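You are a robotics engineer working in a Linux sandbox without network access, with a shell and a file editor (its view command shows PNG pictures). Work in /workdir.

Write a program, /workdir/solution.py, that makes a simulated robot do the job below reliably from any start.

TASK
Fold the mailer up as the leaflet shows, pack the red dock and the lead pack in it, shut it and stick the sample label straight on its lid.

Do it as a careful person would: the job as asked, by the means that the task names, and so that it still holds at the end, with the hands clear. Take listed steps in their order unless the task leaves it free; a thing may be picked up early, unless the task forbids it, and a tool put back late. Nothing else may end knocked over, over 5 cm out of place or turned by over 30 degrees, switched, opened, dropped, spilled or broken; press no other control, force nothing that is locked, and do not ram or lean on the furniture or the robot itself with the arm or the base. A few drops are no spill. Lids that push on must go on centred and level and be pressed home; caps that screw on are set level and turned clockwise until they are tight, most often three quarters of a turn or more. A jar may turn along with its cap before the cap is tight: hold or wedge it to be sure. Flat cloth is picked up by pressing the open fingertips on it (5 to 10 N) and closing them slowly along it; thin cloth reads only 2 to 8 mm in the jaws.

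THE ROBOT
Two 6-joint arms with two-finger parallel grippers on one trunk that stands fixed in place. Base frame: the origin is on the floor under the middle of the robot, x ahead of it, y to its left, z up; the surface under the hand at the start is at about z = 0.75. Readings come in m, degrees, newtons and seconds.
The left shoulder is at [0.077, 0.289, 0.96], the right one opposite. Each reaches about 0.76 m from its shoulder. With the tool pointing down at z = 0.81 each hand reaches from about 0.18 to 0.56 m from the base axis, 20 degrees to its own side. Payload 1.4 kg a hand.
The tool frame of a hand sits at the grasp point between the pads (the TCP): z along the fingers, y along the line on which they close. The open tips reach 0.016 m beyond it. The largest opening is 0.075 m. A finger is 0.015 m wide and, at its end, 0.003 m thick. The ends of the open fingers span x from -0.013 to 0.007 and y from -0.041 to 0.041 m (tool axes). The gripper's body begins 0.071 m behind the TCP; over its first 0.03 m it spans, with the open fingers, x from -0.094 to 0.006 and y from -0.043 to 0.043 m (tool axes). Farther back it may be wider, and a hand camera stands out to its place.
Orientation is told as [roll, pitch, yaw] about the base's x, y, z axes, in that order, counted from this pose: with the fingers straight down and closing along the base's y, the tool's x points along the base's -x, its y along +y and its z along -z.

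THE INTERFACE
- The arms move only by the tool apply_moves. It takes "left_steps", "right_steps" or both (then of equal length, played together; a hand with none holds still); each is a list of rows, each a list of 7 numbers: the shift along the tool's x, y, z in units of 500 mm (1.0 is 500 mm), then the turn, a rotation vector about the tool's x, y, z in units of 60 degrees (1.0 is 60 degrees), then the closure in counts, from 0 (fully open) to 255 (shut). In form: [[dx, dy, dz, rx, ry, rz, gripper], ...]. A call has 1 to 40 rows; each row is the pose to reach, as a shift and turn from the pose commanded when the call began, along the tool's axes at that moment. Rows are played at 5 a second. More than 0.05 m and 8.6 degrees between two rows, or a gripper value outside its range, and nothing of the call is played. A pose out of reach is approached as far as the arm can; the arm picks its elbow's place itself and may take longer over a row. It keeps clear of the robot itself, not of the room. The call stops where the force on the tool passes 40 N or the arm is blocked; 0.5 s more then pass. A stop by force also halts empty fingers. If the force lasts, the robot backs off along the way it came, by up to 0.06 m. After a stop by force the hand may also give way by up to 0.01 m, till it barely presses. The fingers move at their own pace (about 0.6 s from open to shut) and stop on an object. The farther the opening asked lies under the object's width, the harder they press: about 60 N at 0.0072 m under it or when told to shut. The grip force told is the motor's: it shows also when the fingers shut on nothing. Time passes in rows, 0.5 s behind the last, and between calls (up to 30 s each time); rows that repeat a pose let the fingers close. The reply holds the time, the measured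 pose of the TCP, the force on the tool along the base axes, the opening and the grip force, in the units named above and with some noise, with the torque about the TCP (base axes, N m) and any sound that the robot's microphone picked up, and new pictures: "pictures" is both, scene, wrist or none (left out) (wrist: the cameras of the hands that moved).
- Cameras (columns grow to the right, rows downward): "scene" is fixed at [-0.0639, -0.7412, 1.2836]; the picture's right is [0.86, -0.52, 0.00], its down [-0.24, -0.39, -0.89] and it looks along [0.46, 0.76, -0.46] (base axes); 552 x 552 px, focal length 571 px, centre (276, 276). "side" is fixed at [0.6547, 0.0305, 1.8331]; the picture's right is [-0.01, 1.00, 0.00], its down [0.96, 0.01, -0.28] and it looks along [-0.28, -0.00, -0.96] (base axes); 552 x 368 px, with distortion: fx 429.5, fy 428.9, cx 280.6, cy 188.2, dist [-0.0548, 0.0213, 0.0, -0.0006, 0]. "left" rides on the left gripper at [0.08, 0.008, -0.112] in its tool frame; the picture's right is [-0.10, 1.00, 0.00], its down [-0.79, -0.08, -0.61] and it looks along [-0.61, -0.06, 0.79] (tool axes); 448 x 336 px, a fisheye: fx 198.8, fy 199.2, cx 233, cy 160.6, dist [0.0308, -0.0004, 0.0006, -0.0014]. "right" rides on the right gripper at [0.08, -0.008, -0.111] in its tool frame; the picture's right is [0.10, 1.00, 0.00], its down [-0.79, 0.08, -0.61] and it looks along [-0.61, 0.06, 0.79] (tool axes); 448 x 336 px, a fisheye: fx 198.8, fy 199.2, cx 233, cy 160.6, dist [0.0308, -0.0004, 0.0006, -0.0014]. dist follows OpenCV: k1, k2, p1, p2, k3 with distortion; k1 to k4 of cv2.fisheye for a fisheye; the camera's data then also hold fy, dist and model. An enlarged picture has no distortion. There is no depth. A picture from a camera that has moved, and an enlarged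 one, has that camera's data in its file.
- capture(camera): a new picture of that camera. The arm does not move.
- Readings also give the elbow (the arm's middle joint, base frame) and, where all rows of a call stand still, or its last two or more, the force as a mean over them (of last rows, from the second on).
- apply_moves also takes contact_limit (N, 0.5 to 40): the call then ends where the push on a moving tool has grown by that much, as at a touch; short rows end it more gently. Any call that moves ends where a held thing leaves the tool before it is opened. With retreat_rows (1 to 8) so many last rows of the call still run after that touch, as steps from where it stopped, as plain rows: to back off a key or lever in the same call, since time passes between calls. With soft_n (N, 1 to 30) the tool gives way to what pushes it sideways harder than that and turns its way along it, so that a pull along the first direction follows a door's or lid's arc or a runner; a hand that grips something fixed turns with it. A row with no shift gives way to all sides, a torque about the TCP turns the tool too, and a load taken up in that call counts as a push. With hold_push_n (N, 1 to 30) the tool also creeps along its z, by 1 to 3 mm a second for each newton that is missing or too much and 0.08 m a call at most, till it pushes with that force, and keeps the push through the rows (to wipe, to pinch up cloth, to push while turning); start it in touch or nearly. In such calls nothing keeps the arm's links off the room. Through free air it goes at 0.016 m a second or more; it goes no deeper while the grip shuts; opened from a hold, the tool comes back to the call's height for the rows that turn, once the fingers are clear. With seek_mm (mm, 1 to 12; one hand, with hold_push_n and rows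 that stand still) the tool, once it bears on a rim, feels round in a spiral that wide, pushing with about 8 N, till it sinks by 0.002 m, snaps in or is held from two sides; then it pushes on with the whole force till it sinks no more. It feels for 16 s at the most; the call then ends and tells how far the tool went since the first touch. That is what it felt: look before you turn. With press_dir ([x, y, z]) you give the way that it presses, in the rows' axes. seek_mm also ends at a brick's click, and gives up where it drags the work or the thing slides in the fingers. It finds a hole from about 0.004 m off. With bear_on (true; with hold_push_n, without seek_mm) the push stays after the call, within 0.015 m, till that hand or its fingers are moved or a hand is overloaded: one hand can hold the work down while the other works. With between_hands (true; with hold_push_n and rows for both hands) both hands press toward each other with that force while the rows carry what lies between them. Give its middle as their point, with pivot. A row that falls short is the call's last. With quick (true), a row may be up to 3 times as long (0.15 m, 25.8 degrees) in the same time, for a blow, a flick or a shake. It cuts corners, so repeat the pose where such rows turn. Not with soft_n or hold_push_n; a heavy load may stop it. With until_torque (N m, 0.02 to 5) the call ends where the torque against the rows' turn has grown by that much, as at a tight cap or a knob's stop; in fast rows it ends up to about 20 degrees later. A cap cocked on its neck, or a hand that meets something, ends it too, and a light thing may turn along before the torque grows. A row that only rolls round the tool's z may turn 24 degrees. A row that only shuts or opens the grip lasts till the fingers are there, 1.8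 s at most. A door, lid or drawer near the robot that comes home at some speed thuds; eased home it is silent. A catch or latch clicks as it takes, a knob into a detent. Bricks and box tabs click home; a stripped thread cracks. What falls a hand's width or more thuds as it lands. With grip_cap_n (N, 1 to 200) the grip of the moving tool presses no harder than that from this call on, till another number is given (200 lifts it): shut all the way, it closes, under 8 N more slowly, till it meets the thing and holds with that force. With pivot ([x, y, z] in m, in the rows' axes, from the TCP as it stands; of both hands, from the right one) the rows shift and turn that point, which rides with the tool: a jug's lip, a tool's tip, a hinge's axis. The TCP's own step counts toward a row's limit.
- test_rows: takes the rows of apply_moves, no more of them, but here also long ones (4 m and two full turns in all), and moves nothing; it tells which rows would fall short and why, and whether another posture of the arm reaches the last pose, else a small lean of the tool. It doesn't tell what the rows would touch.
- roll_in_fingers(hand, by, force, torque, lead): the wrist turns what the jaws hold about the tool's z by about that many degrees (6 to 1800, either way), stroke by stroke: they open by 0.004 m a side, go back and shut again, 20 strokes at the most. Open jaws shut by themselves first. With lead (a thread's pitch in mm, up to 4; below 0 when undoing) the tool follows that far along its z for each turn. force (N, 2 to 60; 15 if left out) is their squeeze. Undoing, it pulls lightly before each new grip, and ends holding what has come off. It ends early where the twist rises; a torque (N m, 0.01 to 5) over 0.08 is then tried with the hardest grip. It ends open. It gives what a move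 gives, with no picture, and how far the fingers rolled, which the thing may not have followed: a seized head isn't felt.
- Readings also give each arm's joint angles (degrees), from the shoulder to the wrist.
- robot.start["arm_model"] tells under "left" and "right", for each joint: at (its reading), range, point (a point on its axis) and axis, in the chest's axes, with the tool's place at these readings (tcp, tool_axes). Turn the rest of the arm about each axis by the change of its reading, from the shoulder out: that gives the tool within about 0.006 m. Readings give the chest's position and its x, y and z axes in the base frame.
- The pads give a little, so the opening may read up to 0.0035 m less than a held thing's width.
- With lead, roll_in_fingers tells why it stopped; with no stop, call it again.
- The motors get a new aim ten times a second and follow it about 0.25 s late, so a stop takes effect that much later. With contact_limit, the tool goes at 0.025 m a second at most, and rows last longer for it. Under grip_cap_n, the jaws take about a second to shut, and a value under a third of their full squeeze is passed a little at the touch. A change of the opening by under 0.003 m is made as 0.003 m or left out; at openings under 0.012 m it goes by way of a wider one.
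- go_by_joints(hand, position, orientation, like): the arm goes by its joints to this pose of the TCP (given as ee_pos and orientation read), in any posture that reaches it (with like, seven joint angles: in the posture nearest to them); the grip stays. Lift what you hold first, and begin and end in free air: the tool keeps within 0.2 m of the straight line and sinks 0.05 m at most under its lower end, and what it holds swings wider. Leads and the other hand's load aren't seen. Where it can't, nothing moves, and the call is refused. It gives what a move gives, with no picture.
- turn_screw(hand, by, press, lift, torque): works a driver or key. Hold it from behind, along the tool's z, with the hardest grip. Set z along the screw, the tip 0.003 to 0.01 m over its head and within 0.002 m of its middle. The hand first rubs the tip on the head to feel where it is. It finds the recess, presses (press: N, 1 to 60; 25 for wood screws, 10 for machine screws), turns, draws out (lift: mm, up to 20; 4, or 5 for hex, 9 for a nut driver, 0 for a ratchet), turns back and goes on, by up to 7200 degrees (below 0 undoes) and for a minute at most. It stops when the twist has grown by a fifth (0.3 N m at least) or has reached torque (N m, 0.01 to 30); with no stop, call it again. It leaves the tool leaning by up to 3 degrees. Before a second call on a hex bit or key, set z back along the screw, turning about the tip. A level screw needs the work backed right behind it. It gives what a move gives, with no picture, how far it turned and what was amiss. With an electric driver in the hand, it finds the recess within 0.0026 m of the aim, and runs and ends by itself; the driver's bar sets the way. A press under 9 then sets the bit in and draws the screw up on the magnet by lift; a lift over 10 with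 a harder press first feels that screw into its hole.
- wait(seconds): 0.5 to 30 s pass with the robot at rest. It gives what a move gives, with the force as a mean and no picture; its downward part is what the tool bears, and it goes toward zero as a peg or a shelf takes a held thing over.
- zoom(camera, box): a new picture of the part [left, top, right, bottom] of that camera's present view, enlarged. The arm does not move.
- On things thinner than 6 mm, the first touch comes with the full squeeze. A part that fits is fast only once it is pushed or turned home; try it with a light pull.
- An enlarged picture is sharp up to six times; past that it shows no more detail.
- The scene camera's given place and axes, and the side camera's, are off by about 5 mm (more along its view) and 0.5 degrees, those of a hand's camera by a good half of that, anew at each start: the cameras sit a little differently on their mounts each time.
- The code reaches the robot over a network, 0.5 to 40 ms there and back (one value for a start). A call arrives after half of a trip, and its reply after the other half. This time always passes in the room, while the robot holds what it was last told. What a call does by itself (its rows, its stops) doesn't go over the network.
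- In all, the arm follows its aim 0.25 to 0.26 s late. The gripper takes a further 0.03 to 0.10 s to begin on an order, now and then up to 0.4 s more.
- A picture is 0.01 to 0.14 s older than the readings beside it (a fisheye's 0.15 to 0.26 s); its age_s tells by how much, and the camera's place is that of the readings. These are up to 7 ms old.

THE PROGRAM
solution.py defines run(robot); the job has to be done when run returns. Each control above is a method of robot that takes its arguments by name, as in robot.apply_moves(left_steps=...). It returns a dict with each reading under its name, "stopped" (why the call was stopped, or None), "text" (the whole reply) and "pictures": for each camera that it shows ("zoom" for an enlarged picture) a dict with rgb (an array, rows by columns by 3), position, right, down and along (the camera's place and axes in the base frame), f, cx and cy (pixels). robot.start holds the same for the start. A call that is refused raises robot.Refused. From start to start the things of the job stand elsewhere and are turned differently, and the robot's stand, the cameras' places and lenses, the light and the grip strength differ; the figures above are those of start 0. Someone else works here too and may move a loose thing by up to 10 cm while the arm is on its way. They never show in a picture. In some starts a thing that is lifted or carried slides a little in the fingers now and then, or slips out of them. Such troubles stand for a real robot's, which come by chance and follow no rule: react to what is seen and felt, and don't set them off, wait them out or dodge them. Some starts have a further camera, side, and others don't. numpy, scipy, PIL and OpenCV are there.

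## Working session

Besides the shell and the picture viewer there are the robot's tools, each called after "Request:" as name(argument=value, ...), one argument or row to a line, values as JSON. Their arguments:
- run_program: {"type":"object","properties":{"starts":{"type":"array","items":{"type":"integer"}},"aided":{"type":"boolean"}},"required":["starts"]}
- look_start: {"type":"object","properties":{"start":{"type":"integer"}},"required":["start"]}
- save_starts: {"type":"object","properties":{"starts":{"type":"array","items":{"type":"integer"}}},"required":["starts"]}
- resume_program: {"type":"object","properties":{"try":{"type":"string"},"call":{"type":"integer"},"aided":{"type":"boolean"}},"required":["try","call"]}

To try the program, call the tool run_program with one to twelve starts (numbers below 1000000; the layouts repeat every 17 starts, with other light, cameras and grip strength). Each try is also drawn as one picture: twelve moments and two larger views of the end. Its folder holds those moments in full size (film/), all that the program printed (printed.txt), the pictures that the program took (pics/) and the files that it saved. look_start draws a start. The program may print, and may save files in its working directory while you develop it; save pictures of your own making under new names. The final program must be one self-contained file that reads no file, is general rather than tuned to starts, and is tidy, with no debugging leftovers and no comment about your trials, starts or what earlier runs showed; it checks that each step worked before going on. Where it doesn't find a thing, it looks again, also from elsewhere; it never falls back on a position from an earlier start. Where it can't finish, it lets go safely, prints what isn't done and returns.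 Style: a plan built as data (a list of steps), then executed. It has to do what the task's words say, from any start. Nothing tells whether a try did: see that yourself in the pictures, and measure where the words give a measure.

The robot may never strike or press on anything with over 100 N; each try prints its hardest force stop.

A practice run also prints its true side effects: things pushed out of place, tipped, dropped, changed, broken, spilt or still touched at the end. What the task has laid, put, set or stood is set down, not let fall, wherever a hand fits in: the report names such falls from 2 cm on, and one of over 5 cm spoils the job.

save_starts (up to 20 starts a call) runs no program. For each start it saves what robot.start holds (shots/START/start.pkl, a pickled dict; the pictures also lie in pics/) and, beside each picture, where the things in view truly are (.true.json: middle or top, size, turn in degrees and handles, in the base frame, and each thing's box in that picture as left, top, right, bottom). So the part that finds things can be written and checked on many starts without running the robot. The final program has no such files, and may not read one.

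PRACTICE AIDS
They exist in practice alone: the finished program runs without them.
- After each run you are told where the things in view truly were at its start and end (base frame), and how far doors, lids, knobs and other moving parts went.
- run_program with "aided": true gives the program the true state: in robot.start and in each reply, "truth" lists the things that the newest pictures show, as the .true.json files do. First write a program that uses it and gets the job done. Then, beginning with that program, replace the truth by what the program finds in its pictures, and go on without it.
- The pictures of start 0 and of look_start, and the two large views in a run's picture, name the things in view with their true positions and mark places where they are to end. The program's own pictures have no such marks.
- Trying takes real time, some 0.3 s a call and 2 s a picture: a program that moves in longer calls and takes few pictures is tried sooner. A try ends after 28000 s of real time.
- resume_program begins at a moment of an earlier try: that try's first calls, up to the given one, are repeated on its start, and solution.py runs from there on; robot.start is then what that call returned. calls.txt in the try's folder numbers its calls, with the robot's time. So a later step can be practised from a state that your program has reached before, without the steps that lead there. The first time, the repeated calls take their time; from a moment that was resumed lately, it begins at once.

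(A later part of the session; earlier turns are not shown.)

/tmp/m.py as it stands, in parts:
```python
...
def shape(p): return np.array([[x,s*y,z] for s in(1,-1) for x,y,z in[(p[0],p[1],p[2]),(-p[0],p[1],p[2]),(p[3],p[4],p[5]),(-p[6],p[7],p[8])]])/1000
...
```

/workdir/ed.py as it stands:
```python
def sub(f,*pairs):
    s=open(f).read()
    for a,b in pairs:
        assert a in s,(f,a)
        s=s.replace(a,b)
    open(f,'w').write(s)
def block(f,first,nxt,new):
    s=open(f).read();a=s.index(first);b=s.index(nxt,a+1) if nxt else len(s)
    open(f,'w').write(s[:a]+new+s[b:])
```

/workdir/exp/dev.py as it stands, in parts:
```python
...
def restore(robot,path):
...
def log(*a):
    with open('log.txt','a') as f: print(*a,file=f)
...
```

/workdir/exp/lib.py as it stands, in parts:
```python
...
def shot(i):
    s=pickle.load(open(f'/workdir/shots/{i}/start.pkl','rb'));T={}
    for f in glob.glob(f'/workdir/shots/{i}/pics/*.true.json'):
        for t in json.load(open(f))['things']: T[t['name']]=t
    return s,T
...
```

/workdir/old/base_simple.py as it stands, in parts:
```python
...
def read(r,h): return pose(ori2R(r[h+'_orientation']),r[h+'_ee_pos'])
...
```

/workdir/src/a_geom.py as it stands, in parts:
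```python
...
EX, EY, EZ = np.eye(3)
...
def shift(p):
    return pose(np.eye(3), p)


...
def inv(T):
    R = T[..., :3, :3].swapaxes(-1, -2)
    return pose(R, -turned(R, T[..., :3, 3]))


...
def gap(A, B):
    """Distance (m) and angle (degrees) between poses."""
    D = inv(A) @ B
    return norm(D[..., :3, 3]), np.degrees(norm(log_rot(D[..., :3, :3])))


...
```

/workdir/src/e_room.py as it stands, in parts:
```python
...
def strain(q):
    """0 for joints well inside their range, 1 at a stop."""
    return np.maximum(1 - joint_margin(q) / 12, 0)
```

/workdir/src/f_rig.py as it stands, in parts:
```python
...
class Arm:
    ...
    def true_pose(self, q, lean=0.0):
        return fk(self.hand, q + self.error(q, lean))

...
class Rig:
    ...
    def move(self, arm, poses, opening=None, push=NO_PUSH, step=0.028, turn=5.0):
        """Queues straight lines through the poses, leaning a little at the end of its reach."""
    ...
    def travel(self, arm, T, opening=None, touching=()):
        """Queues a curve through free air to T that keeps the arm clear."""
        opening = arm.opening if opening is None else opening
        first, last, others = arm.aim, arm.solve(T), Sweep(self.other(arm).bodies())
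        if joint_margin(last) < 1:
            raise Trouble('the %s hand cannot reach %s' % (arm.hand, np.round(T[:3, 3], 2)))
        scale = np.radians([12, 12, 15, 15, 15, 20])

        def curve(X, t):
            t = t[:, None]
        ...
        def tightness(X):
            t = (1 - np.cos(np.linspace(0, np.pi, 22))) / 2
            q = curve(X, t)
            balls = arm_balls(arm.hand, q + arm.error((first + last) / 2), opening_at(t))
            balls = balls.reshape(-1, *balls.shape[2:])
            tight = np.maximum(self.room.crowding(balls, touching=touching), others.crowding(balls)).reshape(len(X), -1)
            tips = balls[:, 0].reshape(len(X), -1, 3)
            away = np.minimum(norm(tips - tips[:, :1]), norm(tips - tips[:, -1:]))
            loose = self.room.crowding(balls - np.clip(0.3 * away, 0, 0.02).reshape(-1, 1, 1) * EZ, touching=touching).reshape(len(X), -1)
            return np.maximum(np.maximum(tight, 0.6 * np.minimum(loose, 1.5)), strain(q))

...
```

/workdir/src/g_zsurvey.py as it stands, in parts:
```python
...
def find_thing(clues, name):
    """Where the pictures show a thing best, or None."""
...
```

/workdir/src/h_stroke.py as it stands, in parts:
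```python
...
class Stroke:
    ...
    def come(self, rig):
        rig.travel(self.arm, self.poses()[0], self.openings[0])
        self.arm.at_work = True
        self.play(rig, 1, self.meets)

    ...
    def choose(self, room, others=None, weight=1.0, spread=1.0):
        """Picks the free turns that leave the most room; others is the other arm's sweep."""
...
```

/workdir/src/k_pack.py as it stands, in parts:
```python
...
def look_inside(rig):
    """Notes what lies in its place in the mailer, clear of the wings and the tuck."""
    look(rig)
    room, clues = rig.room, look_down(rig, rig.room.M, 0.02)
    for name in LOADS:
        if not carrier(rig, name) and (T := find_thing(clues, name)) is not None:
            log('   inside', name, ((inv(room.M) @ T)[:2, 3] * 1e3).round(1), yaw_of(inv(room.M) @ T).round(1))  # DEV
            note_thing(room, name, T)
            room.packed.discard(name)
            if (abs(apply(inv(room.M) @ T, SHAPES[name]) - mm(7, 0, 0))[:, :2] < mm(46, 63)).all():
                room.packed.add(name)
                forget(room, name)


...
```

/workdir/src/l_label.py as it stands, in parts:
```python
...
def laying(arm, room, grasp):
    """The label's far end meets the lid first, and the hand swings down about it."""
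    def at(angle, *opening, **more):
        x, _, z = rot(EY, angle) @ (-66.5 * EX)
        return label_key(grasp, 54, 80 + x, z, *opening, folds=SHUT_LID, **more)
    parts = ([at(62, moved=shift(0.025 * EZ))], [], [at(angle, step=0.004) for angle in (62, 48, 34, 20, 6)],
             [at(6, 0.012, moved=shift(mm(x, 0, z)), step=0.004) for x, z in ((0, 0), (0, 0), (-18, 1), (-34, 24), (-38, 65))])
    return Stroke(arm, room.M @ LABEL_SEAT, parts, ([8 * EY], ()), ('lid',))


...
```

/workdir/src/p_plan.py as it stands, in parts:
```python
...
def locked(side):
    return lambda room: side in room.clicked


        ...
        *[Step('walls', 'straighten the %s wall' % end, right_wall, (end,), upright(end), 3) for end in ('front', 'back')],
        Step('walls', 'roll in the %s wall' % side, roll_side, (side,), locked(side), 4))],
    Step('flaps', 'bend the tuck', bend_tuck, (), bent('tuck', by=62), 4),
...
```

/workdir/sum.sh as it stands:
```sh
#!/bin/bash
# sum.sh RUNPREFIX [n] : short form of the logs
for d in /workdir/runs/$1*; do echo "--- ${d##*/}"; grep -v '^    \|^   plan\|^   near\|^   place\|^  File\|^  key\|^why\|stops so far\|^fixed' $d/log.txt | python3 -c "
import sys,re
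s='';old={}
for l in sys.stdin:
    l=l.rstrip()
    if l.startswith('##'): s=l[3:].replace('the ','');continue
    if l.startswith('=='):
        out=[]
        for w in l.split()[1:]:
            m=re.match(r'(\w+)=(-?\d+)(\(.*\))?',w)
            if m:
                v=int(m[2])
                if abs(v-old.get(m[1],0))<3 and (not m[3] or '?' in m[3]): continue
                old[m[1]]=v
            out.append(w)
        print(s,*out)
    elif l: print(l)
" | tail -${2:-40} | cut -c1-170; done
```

View /workdir/v/a.png

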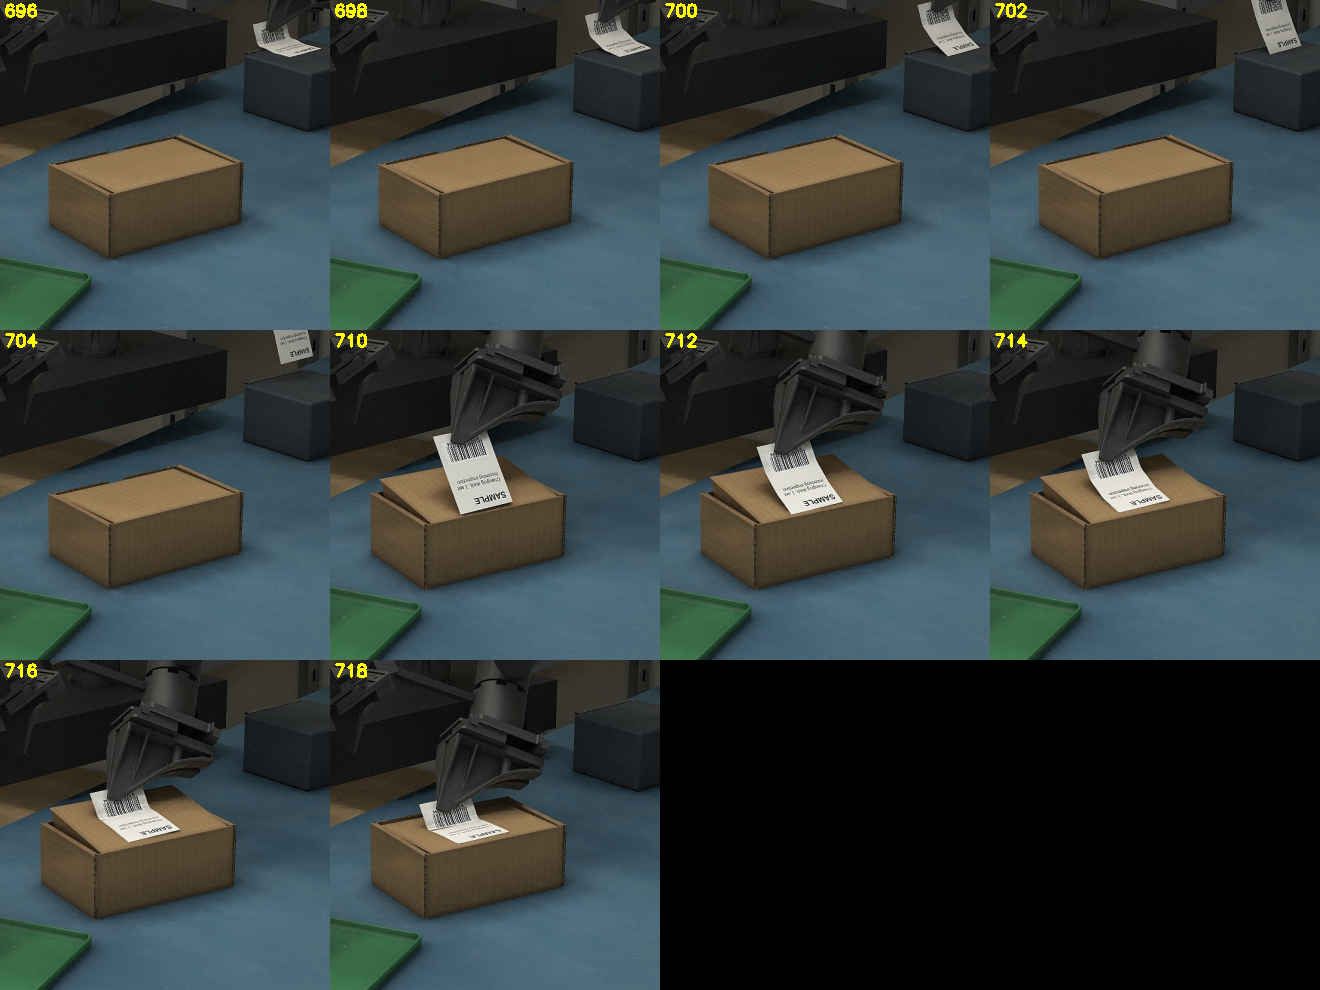

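```bash
cd /workdir && sed -n 703,711p runs/083_start61/calls.txt | tr '\n' ';'; cat > /tmp/t.py <<'E'
exec(open('/workdir/exp/lib.py').read())
class R: start=shot(3)[0];Refused=Exception
os.chdir('/tmp')
for p in sys.argv[1:]:
    rig,_=restore(R,p);room=rig.room;arm=rig.left;arm.queue=arm.queue[:0];print(arm.load)
    rig.move(arm,shift(0.007*EZ)@arm.goal)
    st=laying(arm,room,arm.load[1]).choose(room);st.come(rig)
    for q in arm.queue[::2]:
        T=inv(room.M)@arm.true_pose(q[:6]);print((T[:3,3]*1e3).round(),T[:3,2].round(2),np.degrees(q[:6]).round())
E
python3 /tmp/t.py 083_start61@703; cat src/j_lid.py
```

```text
703 1236.8 s zoom;704 1238.9 s apply_moves;705 1238.9 s zoom;706 1244.2 s apply_moves;707 1244.3 s capture;708 1245.3 s apply_moves;709 1246.0 s apply_moves;710 1247.9 s apply_moves;711 1247.9 s zoom;

# ---------------------------------------------------------------- the lid
def bend_tuck(rig, peak=138):
    """The tuck's own spring keeps the box down. Afterwards the lid is left steep enough for shutting."""
    room = rig.room
    moments = [({'tuck': a, 'lid': min(room.folds['lid'], -0.52 * a)}, np.interp(a, [0, 25, 140], [0, 1.2, 2.4]), -EZ)
               for a in np.linspace(room.folds['tuck'], peak, 7)[1:]]
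    ending = [{'tuck': 116, 'lid': -52}, {'tuck': 98, 'lid': -34}, {'tuck': 82, 'lid': -17}, {'tuck': 80, 'lid': -34}]
    perform_alone(rig, [stroke for arm in rig.arms.values() for stroke in
                        pinching(arm, room, 'tuck', mm(247, arm.s * 46, 0.8), -arm.s * EY, moments, -15 * arm.s, ending)], dwell=12)


def bend_wing(rig, side, peak=86):
    room, s, wing = rig.room, SIDE[side], 'wing ' + side
    first = max(room.folds[wing], 18)
    moments = [({wing: a}, 0, panel_pose(room, 'lid')[:3, 2]) for a in np.linspace(first, peak, 4)[1:]]
    strokes = pinching(rig.arms[side], room, wing, mm(170, s * 106, 0.8), -s * EY, moments, -15 * s, None, {wing: first}, 0.056)
    perform(rig, strokes, holding(rig, (0, 20), (10, 15), 16), dwell=3)


def crease_wing(rig, side, peak=165):
    """One fingertip pushes the wing over while the other finger passes behind the lid and backs it."""
    room, s, arm, wing, strokes = rig.room, SIDE[side], rig.arms[side], 'wing ' + side, []
    rest, lid = room.folds[wing], panel_pose(room, 'lid')
    corner = apply(lid, mm(170, s * (WING_Y + 1), 0))
    for camera in (EX, -EX):
        axes = lid[:3, :3] @ rot(s * EX, 20) @ pointing(rot(EZ, -15 * s) @ (-s * EY), camera)
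        finger = np.sign(axes[:, 1] @ lid[:3, 2])

        def at(angle, r, slack, push=0.0, fold=None, **more):
            face = on_face(room, wing, mm(170, s * (WING_Y + r), 0), {wing: angle})
            span = finger * axes[:, 1] @ (face['point'] - corner)
            return key(axes=axes, opening=span + slack / 1000, push=-s * push * EY, folds={wing: fold or angle}, finger=finger, half=PAD, **face, **more)
        work = [at(a, r, slack, push, ways=EY) for a, r, slack, push in
                [(58, 42, 24, 1), (78, 41, 20, 1.8), (98, 40, 14, 2.4), (118, 38, 4, 2.6), (142, 37, 0, 2), (peak, 36, 0, 0.5)] if a > rest + 5]
        parts = ([at(min(rest - 12, 68), 42, 30, fold=rest, back=back) for back in (0.06, 0.015)], [], work,
                 [at(125, 37, 4), at(75, 38, 16, fold=92), at(72, 38, 16, fold=92, back=0.04, step=0.014)])
        strokes.append(Stroke(arm, room.M, parts, ([12 * axes[:, 1]], ()), (wing, 'lid'), reach=0.07))
    perform(rig, strokes, holding(rig, (15, 10), (8, 15)), dwell=4)


def across_lid(camera, lean):
    """Axes of a hand that closes from front to back, and which of its fingers is the rear one."""
    axes = pointing(rot(-EY, lean) @ -EZ, camera)
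    return axes, np.sign(axes[0, 1])


def steadying(rig):
    """The other hand's fingers lie across the side wall on its side during a stroke."""
    def hold(stroke):
        arm = rig.other(stroke.arm)
        return best_of([bearing(stroke, arm, mm(-30, arm.s * 70, 64), pointing([0.3, -0.85 * arm.s, -0.5], camera), 13, np.diag([7, 12, 12]))
                        for camera in (EX, -EX)], rig.room)
    return hold


def standing(arm, room, peak=36):
    """The hand comes under the lid from the side and pushes it over."""
    return pressing(arm, room, 'lid', lambda _: mm(190, arm.s * 40, 0), peak, 2.0,
                    lambda angle: pointing([0.15, -0.85 * arm.s, np.interp(angle, [-60, 10], [-0.4, -0.8])], -EX), freedom=0.3, beside=['wing ' + arm.hand])


def stand_lid(rig):
    perform(rig, [standing(arm, rig.room) for arm in rig.arms.values()], steadying(rig), dwell=4)


SHUT_LID = dict.fromkeys(('lid', 'tuck', 'wing left', 'wing right'), 90.0)
# Shutting the lid: its angle, the tuck's, and how far the hand leans toward the robot.
SHUTTING = [(-8, 116, 0), (8, 116, 2), (24, 117, 9), (38, 119, 17), (50, 120, 23), (59, 118, 26)]


def shutting(arm, room, camera):
    """The open jaws ride on the lid's front corner: one fingertip keeps the tuck in, the other finger brings the lid down."""
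    lid, tuck = room.folds['lid'], room.folds['tuck']

    def astride(a, t, lean, opening=None, **more):
        folds, (axes, rear) = {'lid': a, 'tuck': t}, across_lid(camera, lean)
        face, across = on_face(room, 'tuck', mm(TUCK_X + 36, arm.s * 20, 0), folds), rear * axes[:, 1]
        T = panel_pose(room, 'lid', folds)
        to_corner = apply(T, mm(TUCK_X, 0, 0)) - face['point']
        span = to_corner @ across if a < lean else to_corner @ T[:3, 2] / (across @ T[:3, 2])
        return key(axes=axes, opening=opening or min(span, OPEN), finger=-rear, half=PAD, **{'folds': folds, **face, **more})

    def on_lid(a, x, lean, opening, push, **more):
        folds, (axes, rear) = {'lid': a, 'tuck': np.interp(a, [65, 90], [108, 90])}, across_lid(camera, lean)
        T = panel_pose(room, 'lid', folds)
        return key(apply(T, mm(x, arm.s * 20, 0)), axes, opening, -push * EZ, folds, rear, NO_PUSH, **more)
    first = np.interp(lid, *np.array(SHUTTING).T[::2])
    work = [astride(lid, 116, first, 0.055, ways=[EX, EZ])]
    work += [astride(a, t, lean, ways=[EX, EZ]) for a, t, lean in [(lid + 3, 116, first)] + SHUTTING if a > lid + 2]
    work += [on_lid(64, 175, 18, 0.058, 1, step=0.003), on_lid(72, 178, 14, OPEN, 1.5, step=0.004), on_lid(82, 182, 14, OPEN, 2)]
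    work += [on_lid(90, 186, 14, OPEN, push, step=0.004) for push in (5, 12)]
    parts = ([astride(lid, tuck - 12, first, 0.055, back=back, folds={}) for back in (0.04, 0.008)], [], work,
             [on_lid(90, 186, 14, OPEN, 0), dict(on_lid(90, 186, 14, OPEN, 0, back=0.12, step=0.016), folds={'lid': 45, 'tuck': 88})])
    stroke = Stroke(arm, room.M, parts, ([-12 * arm.s * EX], ()), ('lid', 'tuck', 'front'), [mm(0, 8, 0)], 0.06)
    stroke.x[0] = 1.6
    return stroke


def shut_lid(rig):
    perform_alone(rig, [shutting(arm, rig.room, camera) for arm in rig.arms.values() for camera in (EY, -EY)], dwell=12)Traceback (most recent call last):
  File "/tmp/t.py", line 5, in <module>
    rig,_=restore(R,p);room=rig.room;arm=rig.left;arm.queue=arm.queue[:0];print(arm.load)
          ~~~~~~~^^^^^
  File "<string>", line 49, in restore
  File "<string>", line 45, in load_state
KeyError: 703
```

```bash
cd /workdir && python3 /tmp/t.py 083_start61@704
```

```text
('label', (-1, -30))
[-221.  377.  181.] [ 0.36 -0.45 -0.82] [-70.  21. 101.  82.  61.   7.]
[-177.  363.  152.] [ 0.28 -0.39 -0.88] [-58.  19. 106.  70.  63.  19.]
[-124.  338.  134.] [ 0.26 -0.33 -0.91] [-46.  17. 110.  59.  64.  32.]
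[-69. 295. 120.] [ 0.29 -0.27 -0.92] [-33.  15. 115.  47.  65.  46.]
[-20. 233. 115.] [ 0.35 -0.25 -0.9 ] [-19.  13. 120.  34.  66.  60.]
[ 11. 161. 118.] [ 0.42 -0.28 -0.86] [ -6.  11. 125.  22.  67.  74.]
[ 23.  91. 127.] [ 0.48 -0.34 -0.81] [  5.   9. 129.  12.  67.  85.]
[ 21.  31. 139.] [ 0.51 -0.42 -0.75] [ 14.   8. 132.   3.  68.  95.]
[  8. -21. 153.] [ 0.52 -0.5  -0.69] [ 22.   7. 135.  -4.  68. 103.]
```

```bash
cd /workdir && cat > /tmp/e.py <<'E'
from ed import *
sub('src/f_rig.py',
("            return np.maximum(np.maximum(tight, 0.6 * np.minimum(loose, 1.5)), strain(q))",
"""            sunk = bool(arm.load) * (tips[:, [0, -1], 2].min(1, keepdims=True) - tips[..., 2]) / 0.018
            return np.max([tight, 0.6 * np.minimum(loose, 1.5), strain(q), sunk], 0)"""),
("to T that keeps the arm clear.","to T that keeps the arm clear, and a load no lower than at its ends."))
sub('src/k_pack.py',("(T := find_thing(clues, name)) is not None:\n            log('   inside'","(T := find_thing(clues, name)) is not None and gap(T, room.M)[0] < 0.15:\n            log('   inside'"))
sub('src/l_label.py',("54, 80 + x, z","54, 78 + x, z"),("(-34, 24), (-38, 65)","(-34, 24), (-38, 38)"))
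sub('src/p_plan.py',("locked(side), 4)","locked(side), 7)"))
E
PYTHONPATH=. python3 /tmp/e.py; python3 /tmp/t.py 083_start61@704 | cut -c1-20 | tr '\n' ' '; rm -f v/a.png; python3 - <<'E'
import cv2,glob,numpy as np,json
I=[cv2.imread(glob.glob('/workdir/shots/16/pics/*%s.png'%c)[0]) for c in('scene','side')]
cv2.imwrite('/workdir/v/a.png',np.hstack([cv2.resize(i,(i.shape[1]*600//i.shape[0],600)) for i in I]))
T={t['name']:t for f in glob.glob('/workdir/shots/16/pics/*.true.json') for t in json.load(open(f))['things']}
for n,t in T.items():
    if not n.startswith('mailer '): print(n,t['centre'],t.get('yaw'),t.get('size'))
E
./sum.sh 081_start50 30
```

```text
('label', (-1, -30)) [-221.  377.  181.]  [-168.  367.  159.]  [-111.  337.  151.]  [-59. 283. 151.] [ 0 [-22. 213. 152.] [ 0 [ -1. 137. 154.] [ 0 [  7.  67. 154.] [ 0 [  6.   7. 141.] [ 0 mailer [0.261, 0.347, 0.751] -59.0 [0.161, 0.102, 0.002]
red dock [0.66, 0.186, 0.778] 50.0 [0.044, 0.066, 0.048]
lead pack [0.591, 0.249, 0.764] 44.0 [0.036, 0.07, 0.02]
sample label [0.047, 0.607, 0.825] -32.0 [0.06, 0.08, 0.0]
--- 081_start50
TROUBLE there is no room for both hands
raise front wall @59 t87 q0.57/1 M 251 360 34
TROUBLE there is no room for both hands
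raise front wall @64 t92 q0.56/1 M 251 359 34
TROUBLE there is no room for both hands
raise front wall @69 t98 q0.56/1 M 251 361 34
TROUBLE there is no room for both hands
raise front wall @74 t103 q0.56/1 M 252 360 34
TROUBLE there is no room for both hands
raise front wall @79 t109 q0.57/1 M 252 360 34
TROUBLE there is no room for both hands
raise front wall @84 t114 q0.56/1 M 252 360 34
TROUBLE there is no room for both hands
raise front wall @89 t120 q0.57/1 M 252 360 34
TROUBLE there is no room for both hands
raise front wall @94 t126 q0.55/1 M 252 360 34
TROUBLE there is no room for both hands
raise front wall @99 t132 q0.57/1 M 251 360 34
TROUBLE there is no room for both hands
raise front wall @104 t139 q0.56/1 M 251 360 34
TROUBLE there is no room for both hands
raise front wall @109 t144 q0.56/1 M 252 359 34
TROUBLE there is no room for both hands
raise front wall @114 t150 q0.57/1 M 251 360 34
TROUBLE there is no room for both hands
raise front wall @119 t156 q0.55/1 M 251 359 34
TROUBLE there is no room for both hands
raise front wall @124 t161 q0.55/1 M 251 359 34
Traceback (most recent call last):
<run_path>.Trouble: could not raise the front wall
```

View /workdir/v/a.png

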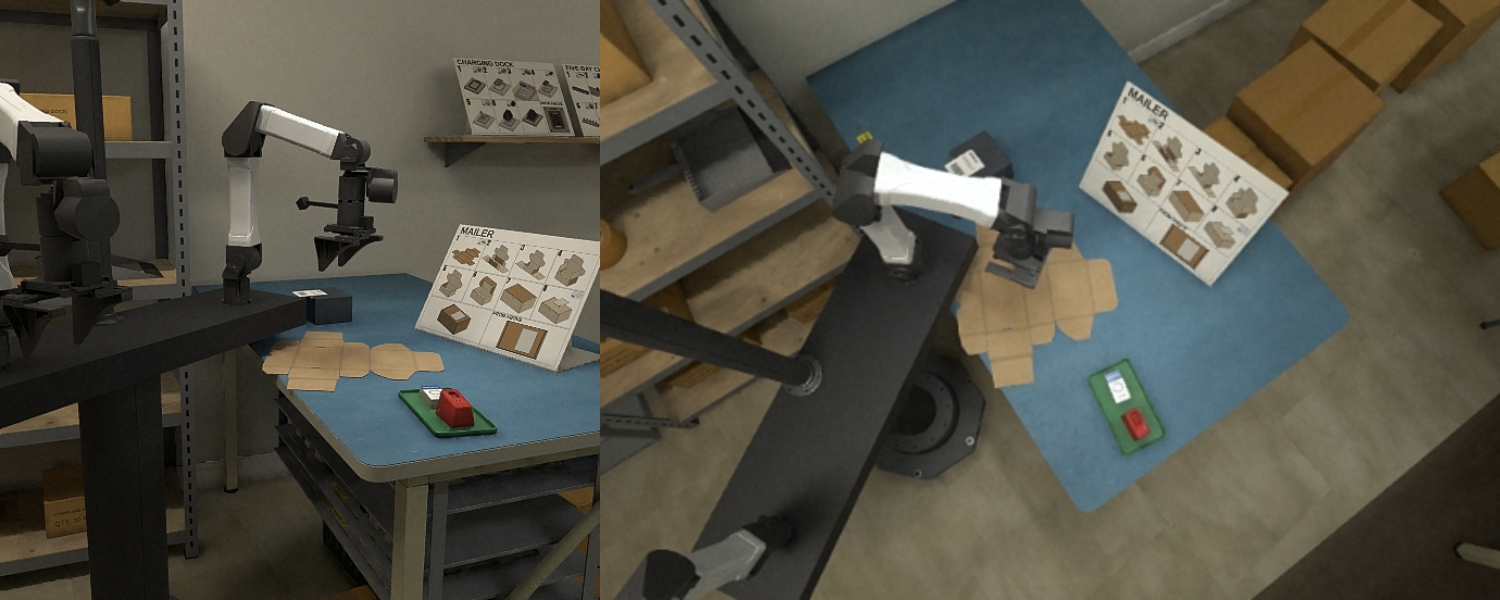

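```bash
cd /workdir && ls && wc -l src/*.py && cat mk.sh dr.sh && cat exp/k1.py && cat exp/dev.py
```

```text
__pycache__
dr.sh
dry.py
ed.py
ends.py
exp
film.py
last.sh
mk.sh
mont.py
old
pics
rolls.py
runs
shots
solution.py
src
start0
sum.sh
v
   133 src/a_geom.py
   107 src/b_kin.py
    78 src/c_cam.py
   136 src/d_blank.py
    90 src/e_room.py
   285 src/f_rig.py
   108 src/g_acalib.py
   312 src/g_track.py
   210 src/g_zsurvey.py
   184 src/h_stroke.py
   485 src/i_fold.py
   102 src/j_lid.py
   133 src/k_pack.py
   187 src/l_label.py
   131 src/p_plan.py
  2681 total
#!/bin/bash
# ./mk.sh exp/x.py [RUN@call] : library + dev helpers + experiment
cd /workdir; cat src/[a-x]_*.py exp/dev.py $1 > solution.py; echo "RESUME='$2'" >> solution.py; python3 -m py_compile solution.py
#!/bin/bash
# dr.sh exp ck : build and dry-run
./mk.sh $1 $2; rm -f /tmp/dry/log.txt; python3 dry.py $2; grep -v '^     \|offset' /tmp/dry/log.txt | tail -${3:-12} | cut -c1-150
def main(robot):
    rig=restore(robot,RESUME)[0] if RESUME else Rig(Counted(robot))
    WATCH[:]=['front','back'];TMAX[0]=1600;FILM[:]=['scene'];FILMED[:]=['stick']
    execute(rig,PLAN)
    clear_hands(rig);rig.wait(5);log('END',tstr(rig.reply),[(t['name'],t['centre'],t['yaw']) for t in rig.reply.get('truth',[]) if 'label' in t['name']])
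import pickle, os
np.set_printoptions(precision=3, suppress=True, linewidth=170)
def save(name,img): cv2.imwrite(name+'.png',np.ascontiguousarray(img[...,::-1]))
def fzoom(rig,cn,p,rad,name=None):
    V=rig.fixed[cn]
    u,v=V.project(p);k=V.f[0]*rad/np.linalg.norm(p-V.T[:3,3]);a=V.size[0]/V.size[1]
    r=rig.call('zoom',camera=cn,box=[int(max(0,u-k*a)),int(max(0,v-k)),int(min(V.size[0],u+k*a)),int(min(V.size[1],v+k))])
    if name: save(name,r['pictures']['zoom']['rgb'])
    return r
SHORT={'front wall':'front','back wall':'back','lid':'lid','tuck flap':'tuck'}
for _s in SIDE:
    SHORT.update({_s+' front ear':'front ear '+_s,_s+' back ear':'back ear '+_s,_s+' lid wing':'wing '+_s,_s+' outer wall':'outer '+_s,_s+' wall top':'top '+_s,_s+' inner wall':'inner '+_s})
def tfolds(r):
    return {SHORT.get(t['name'][7:],t['name']):t['now'] for t in r.get('truth',[]) if 'now' in t and t['name'].startswith('mailer')}
def tM(r):
    for t in r.get('truth',[]):
        if t['name']=='mailer': return t['centre'],t['yaw']+90,t['tilt']
def abbr(k): return ''.join(w[0] for w in k.split()).upper() if ' ' in k else k
def tstr(r): return ' '.join('%s=%.0f'%(abbr(k),v) for k,v in sorted(tfolds(r).items()) if abs(v)>0.7)+' M=%s'%(tM(r),)
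SEEN={};LASTM=[None];FRESH=[{}]
class Counted:
    def __init__(s,robot,n=0): s.robot=robot;s.n=n;s.last='';s.start=robot.start;s.Refused=robot.Refused
    def __getattr__(s,k):
        f=getattr(s.robot,k)
        def g(**kw):
            s.n+=1;s.last=k;r=f(**kw);SEEN.update(tfolds(r));FRESH[0]={**({} if k=='apply_moves' else FRESH[0]),**tfolds(r)};LASTM[0]=true_M(r) if true_M(r) is not None else LASTM[0]
            return r
        return g
def state_of(rig,extra={}):
    rest={k:v for k,v in rig.__dict__.items() if k not in('robot','reply','arms','left','right','room','fixed')}
    fixed={k:{n:x for n,x in v.__dict__.items() if n not in('rgb','smooth')} for k,v in getattr(rig,'fixed',{}).items()}
    return pickle.dumps((rig.robot.n,{h:a.__dict__ for h,a in rig.arms.items()},fixed,extra,rig.room.__dict__,rest))
AUTO={};_call=Rig.call
def _logged(rig,name,**kw):
    r=_call(rig,name,**kw)
    if 'left_ee_pos' in r: AUTO[rig.robot.n]=state_of(rig)
    return r
Rig.call=_logged
def checkpoint(rig,name,**extra):
    rig.flush()
    if rig.robot.last not in('apply_moves','wait'): rig.wait(0.5)
    open('ck_%s.pkl'%name,'wb').write(state_of(rig,extra))
    log('CK',name,'call',rig.robot.n)
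def load_state(path):
    if '@' in path: d,n=path.split('@');return pickle.loads(pickle.load(open('/workdir/runs/%s/auto.pkl'%d,'rb'))[int(n)])
    return pickle.load(open('/workdir/runs/'+path,'rb'))
def restore(robot,path):
    if ',' in path: path=min(path.split(','),key=lambda p:sum(norm(a['told'][:3,3]-robot.start[h+'_ee_pos']) for h,a in load_state(p)[1].items()))
    n,arms,fixed,extra,room,rest=load_state(path)
    rig=Rig(Counted(robot,n));rig.room.__dict__.update(room);rig.__dict__.update(rest)
    rig.room.packed=set(rig.room.packed);rig.room.placed=rig.room.placed if isinstance(rig.room.placed,set) else set()
    for h in arms: rig.arms[h].__dict__.update(arms[h])
    rig.fixed={}
    for k,d in fixed.items(): v=View.__new__(View);v.__dict__=d;rig.fixed[k]=v
    return rig,extra
def true_M(r):
    T={t['name']:t for t in r.get('truth',[])}
    if 'mailer' not in T: return None
    c=T['mailer']['centre'];yaws=[T['mailer']['yaw']+90]
    for n,o in(('front wall',90),('back wall',-90),('left outer wall',0),('right outer wall',180)):
        if 'mailer '+n in T: a=T['mailer '+n]['axis'];yaws.append(yaws[0]+wrap(np.degrees(np.arctan2(a[1],a[0]))-o-yaws[0]))
    return flat_pose(c[0],c[1],np.mean(yaws))
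def true_look(rig,expect={}):
    """aided stand-in for the cameras"""
    rig.flush();r=rig.reply if SEEN else rig.call('capture',camera='scene')
    if not r.get('truth'): rig.room.folds.update(expect);return
    f=SEEN;M=LASTM[0]
    rig.room.folds.update({**{k:0 for k in PANELS if k!="floor"},**rig.room.folds,**f})
    if M is not None:
        if not hasattr(rig,'tfix'): rig.tfix=inv(M)@rig.room.M;rig.tworld=rig.room.M@inv(M)
        rig.room.M=rig.tworld@M
    log('== @%d t%.0f'%(rig.robot.n,rig.reply['t']),' '.join('%s=%.0f'%(abbr(k),v) for k,v in sorted(rig.room.folds.items()) if abs(v)>1.5),'M',(rig.room.M[:2,3]*1e3).round(),round(float(yaw_of(rig.room.M)),1))
def hand_pose(p,fingers,camera):
    z=unit(fingers);x=unit(np.asarray(camera,float)-z*(z@np.asarray(camera,float)))
    return pose(np.array([x,np.cross(z,x),z]).T,mm(*p))
def at(T,p): return pose(T[:3,:3],mm(*p))
def rel(M,a): return ((inv(M)@a.pose)[:3,3]*1e3).round(1)
WATCH=[]
def layout(i):
    import json,glob
    return {t['name']:t for f in glob.glob('/workdir/shots/%d/pics/*.true.json'%i) for t in json.load(open(f))['things']}
def true_things(rig):
    if "feeder" in rig.room.things: return
    """dev: obstacles of a start from the saved truth"""
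    L=[layout(i) for i in range(17)]
    T=min(L,key=lambda T:norm(rig.room.M[:2,3]-T['mailer']['centre'][:2])+0.002*abs(yaw_of(rig.room.M)-T['mailer']['yaw']-90) if 'mailer' in T else 9)
    for n,m in(('red dock','dock'),('lead pack','pack'),('sample tray','tray'),('sample label','label')):
        if n in T: t=T[n];rig.room.things[m]=block(getattr(rig,'tworld',np.eye(4))@flat_pose(*t['centre'][:2],t['yaw']),*t['size'][:2],0,t['foot_top_z'][1]-TABLE_Z)
    t=T['sample label'];y=wrap(t['yaw']+90-yaw_of(rig.room.M),180)+yaw_of(rig.room.M)
    rig.room.things['feeder']=block(getattr(rig,'tworld',np.eye(4))@flat_pose(*t['centre'][:2],y)@shift(mm(40,0,0)),0.115,0.105,0,0.075)
def home(rig):
    for a in rig.arms.values():
        if gap(a.goal,home_pose(a))[0]>0.01: rig.travel(a,home_pose(a))
def ang(rig,*names): f=SEEN;return '/'.join('%.0f'%f.get(n,-99) for n in names)
def why(st,room,others=None):
    """dev: tightness per key and kind"""
    arm=st.arm;log('why',arm.hand,st.x.round(1))
    for n,(k,T,push) in enumerate(zip(st.keys,st.poses(st.x[None]),st.pushes)):
        q=ik(arm.hand,T);b=arm_balls(arm.hand,q,k['opening']);led=q-arm.offset+give(arm.hand,q,push)
        tc=st.touching if st.meets<=n<len(st.keys)-1 else ();c=room.crowding(b,k['folds'],tc,st.reach)[0];w=''
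        if c>0.4:
            bb=np.repeat(b,len(RADII),0);bb[~np.eye(len(RADII),dtype=bool)]=[0.4,0,2];cc=room.crowding(bb,k['folds'],tc,st.reach);j=cc.argmax();w='ball%d@%s'%(j,(apply(inv(room.M),b[0,j])*1e3).round())
        s=max(strain(q-arm.offset)[0],strain(led)[0]);o=others.crowding(b)[0] if others else 0
        if max(c,s,o)>0.4: log('  key',n,'room %.1f %s strain %.1f %s other %.1f'%(c,w,s,np.degrees(q[0]).round() if s>0.4 else '',o))
def log(*a):
    with open('log.txt','a') as f: print(*a,file=f)
def _one_thread():
    import ctypes
    cv2.setNumThreads(1)
        for f in('scipy_openblas_set_num_threads64_','scipy_openblas_set_num_threads','openblas_set_num_threads64_','openblas_set_num_threads'):
            if hasattr(ctypes.CDLL(l),f): getattr(ctypes.CDLL(l),f)(1)
_one_thread()
def run(robot):
    import traceback
    try: main(robot)
    except Exception: log(''.join(l for l in traceback.format_exc().splitlines(True) if not l.strip().startswith(('~','^')))[-500:])
    pickle.dump(AUTO,open('auto.pkl','wb'))
STEP=['']
def dump(rig,name,clues,**more):
    pickle.dump(dict(views=[dict(c.view.__dict__,smooth=None) for c in clues],balls=np.concatenate([arm_balls(a.hand,ik(a.hand,a.pose),a.width) for a in rig.arms.values()]),room=rig.room.__dict__,seen=dict(SEEN),fresh=set(FRESH[0]),trueM=LASTM[0],step=STEP[0],**more),open('%s_%03d.pkl'%(name,rig.robot.n),'wb'))
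def report(rig,sure=0,n=0):
    rig.wait(0.5);F=rig.room.folds;assert rig.reply['t']<TMAX[0]
    log('== @%d t%.0f q%.2f/%d'%(rig.robot.n,rig.reply['t'],sure,n),' '.join('%s=%.0f'%(abbr(k),v)+('(%.0f%s)'%(SEEN[k],'' if k in FRESH[0] else '?') if abs(SEEN.get(k,v)-v)>2.5 else '') for k,v in sorted(F.items()) if abs(v)>1.5 or abs(SEEN.get(k,0))>2.5),'M',*(rig.room.M[:2,3]*1e3).round().astype(int),round(float(yaw_of(rig.room.M))))
FILM=[];FILMED=[''];TMAX=[1e9]
def snap(rig,name=None):
    for cam in FILM*any(w in STEP[0] for w in FILMED):
        if cam in rig.fixed: fzoom(rig,cam,apply(rig.room.M,mm(40,0,70)),0.16,'f%03d_%s'%(rig.robot.n,cam))
        elif cam in SIDE: save('f%03d_%s'%(rig.robot.n,cam),rig.call('capture',camera=cam)['pictures'][cam]['rgb'])
```

```bash
cd /workdir && cat src/p_plan.py && grep -n "DEV" src/*.py | wc -l
```

```text
# ---------------------------------------------------------------- the plan
# A step is tried till what its check has seen shows it done. Within a stage, a step that has come undone is done again.
Step = namedtuple('Step', 'stage name act arguments done tries check', defaults=[look])


def bent(*names, by):
    return lambda room: max(room.folds[name] for name in names) > by


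def ears_begun(room, end):
    return max(room.folds[end + ' ear ' + side] for side in SIDE) > 25


def front_stands(room):
    return room.folds['front'] > (68 if room.folds['back'] > 20 else 78) or ears_begun(room, 'front')


def back_stands(room):
    return room.folds['back'] > 66 or ears_begun(room, 'back')


def folded_in(end, side):
    return lambda room: room.folds['%s ear %s' % (end, side)] > (76 if room.folds['outer ' + side] < 20 else 60)


def kinked(side):
    return lambda room: room.folds['top ' + side] + room.folds['inner ' + side] > 14


def upright(end):
    return lambda room: room.folds[end] > 83 or room.tried['straighten the %s wall' % end] > 0 or room.clicked


def locked(side):
    return lambda room: side in room.clicked


def placed(purpose):
    return lambda room: purpose.__name__ in room.placed or room.carried >= 3


def packed(name):
    return lambda room: name in room.packed


PLAN = [
    Step('setup', 'find the blank', calibrate, (), lambda room: room.M is not None, 3, survey),
    Step('walls', 'raise the front wall', raise_front, (), bent('front', by=35), 14),
    Step('walls', 'set the front wall upright', overfold_front, (), front_stands, 6),
    Step('walls', 'lift a wing', lift_wing, (), bent('wing left', 'wing right', 'back', by=26), 14),
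    Step('walls', 'raise the back wall', raise_back, (), back_stands, 7),
    *[Step('walls', 'fold in the %s %s ear' % (side, end), fold_ear, (end, side), folded_in(end, side), 7) for end in ('back', 'front') for side in SIDE],
    *[step for side in SIDE for step in (
        Step('walls', 'kink the %s flap' % side, kink_side, (side,), kinked(side), 10),
        *[Step('walls', 'straighten the %s wall' % end, right_wall, (end,), upright(end), 3) for end in ('front', 'back')],
        Step('walls', 'roll in the %s wall' % side, roll_side, (side,), locked(side), 7))],
    Step('flaps', 'bend the tuck', bend_tuck, (), bent('tuck', by=62), 4),
    *[step for side in SIDE for step in (
        Step('flaps', 'bend the %s wing' % side, bend_wing, (side,), bent('wing ' + side, by=30), 4),
        Step('flaps', 'crease the %s wing' % side, crease_wing, (side,), bent('wing ' + side, by=84), 4))],
    Step('placing', 'place the mailer for packing', place_mailer, (to_pack,), placed(to_pack), 3),
    *[Step('packing', 'pack the ' + name, pack, (name,), packed(name), 6, look_inside) for name in LOADS],
    Step('placing anew', 'place the mailer for the label', place_mailer, (to_finish,), placed(to_finish), 3),
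    Step('lid', 'stand the lid up', stand_lid, (), bent('lid', by=-8), 3),
    Step('lid', 'shut the lid', shut_lid, (), bent('lid', by=84), 3, look_at_lid),
    Step('label', 'stick the label on', stick_label, (), lambda room: room.label is not None, 4, look_at_label),
    Step('label', 'press the label down', press_label, (), lambda room: room.pressed and room.folds['lid'] > 86, 3, look_at_label),
]


def let_go(rig):
    """Draws both hands back from whatever they work on."""
    for arm in rig.arms.values():
        if arm.at_work:
            with contextlib.suppress(Trouble):
                draw_back(rig, arm)


def attempt(rig, step):
    """One try at a step, and its check. Moving the mailer to make room for it does not count as a try."""
    room, carried = rig.room, rig.room.carried
    if room.tried[step.name] >= step.tries:
        raise Trouble('no try to %s worked' % step.name)
    STEP[0] = step.name; log('##', step.name)  # DEV
    try:
        step.act(rig, *step.arguments)
    except Trouble as trouble:
        print('While trying to %s: %s.' % (step.name, trouble))
        log('TROUBLE', trouble)  # DEV
        let_go(rig)
    room.tried[step.name] += room.carried <= carried
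    step.check(rig)
    if room.carried > carried and len(room.clicked) < 2:
        survey(rig)


def execute(rig, plan):
    """Works through the plan stage by stage, and tells what is left undone."""
    for stage in dict.fromkeys(step.stage for step in plan):
        rig.room.carried = 0
        while step := next((step for step in plan if step.stage == stage and not step.done(rig.room)), None):
            try:
                attempt(rig, step)
            except Trouble as trouble:
                log('GIVEN UP', trouble)  # DEV
                return print('Stopped: %s. Not done: %s.' % (trouble, ', '.join(later.name for later in plan[plan.index(step):])))


def clear_hands(rig):
    """Puts down what a hand still holds, and takes both hands away."""
    let_go(rig)
    for arm in rig.arms.values():
        with contextlib.suppress(Trouble):
            if carrier(rig, 'label') is arm:
                return_label(rig, arm)
            elif arm.load:
                set_down(rig, putting_aside(arm, rig.room).choose(rig.room))
    for arm in rig.arms.values():
        with contextlib.suppress(Trouble):
            rig.travel(arm, home_pose(arm))
            rig.flush()


def run(robot):
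    rig = Rig(robot)
    try:
        execute(rig, PLAN)
    finally:
        clear_hands(rig)
37
```

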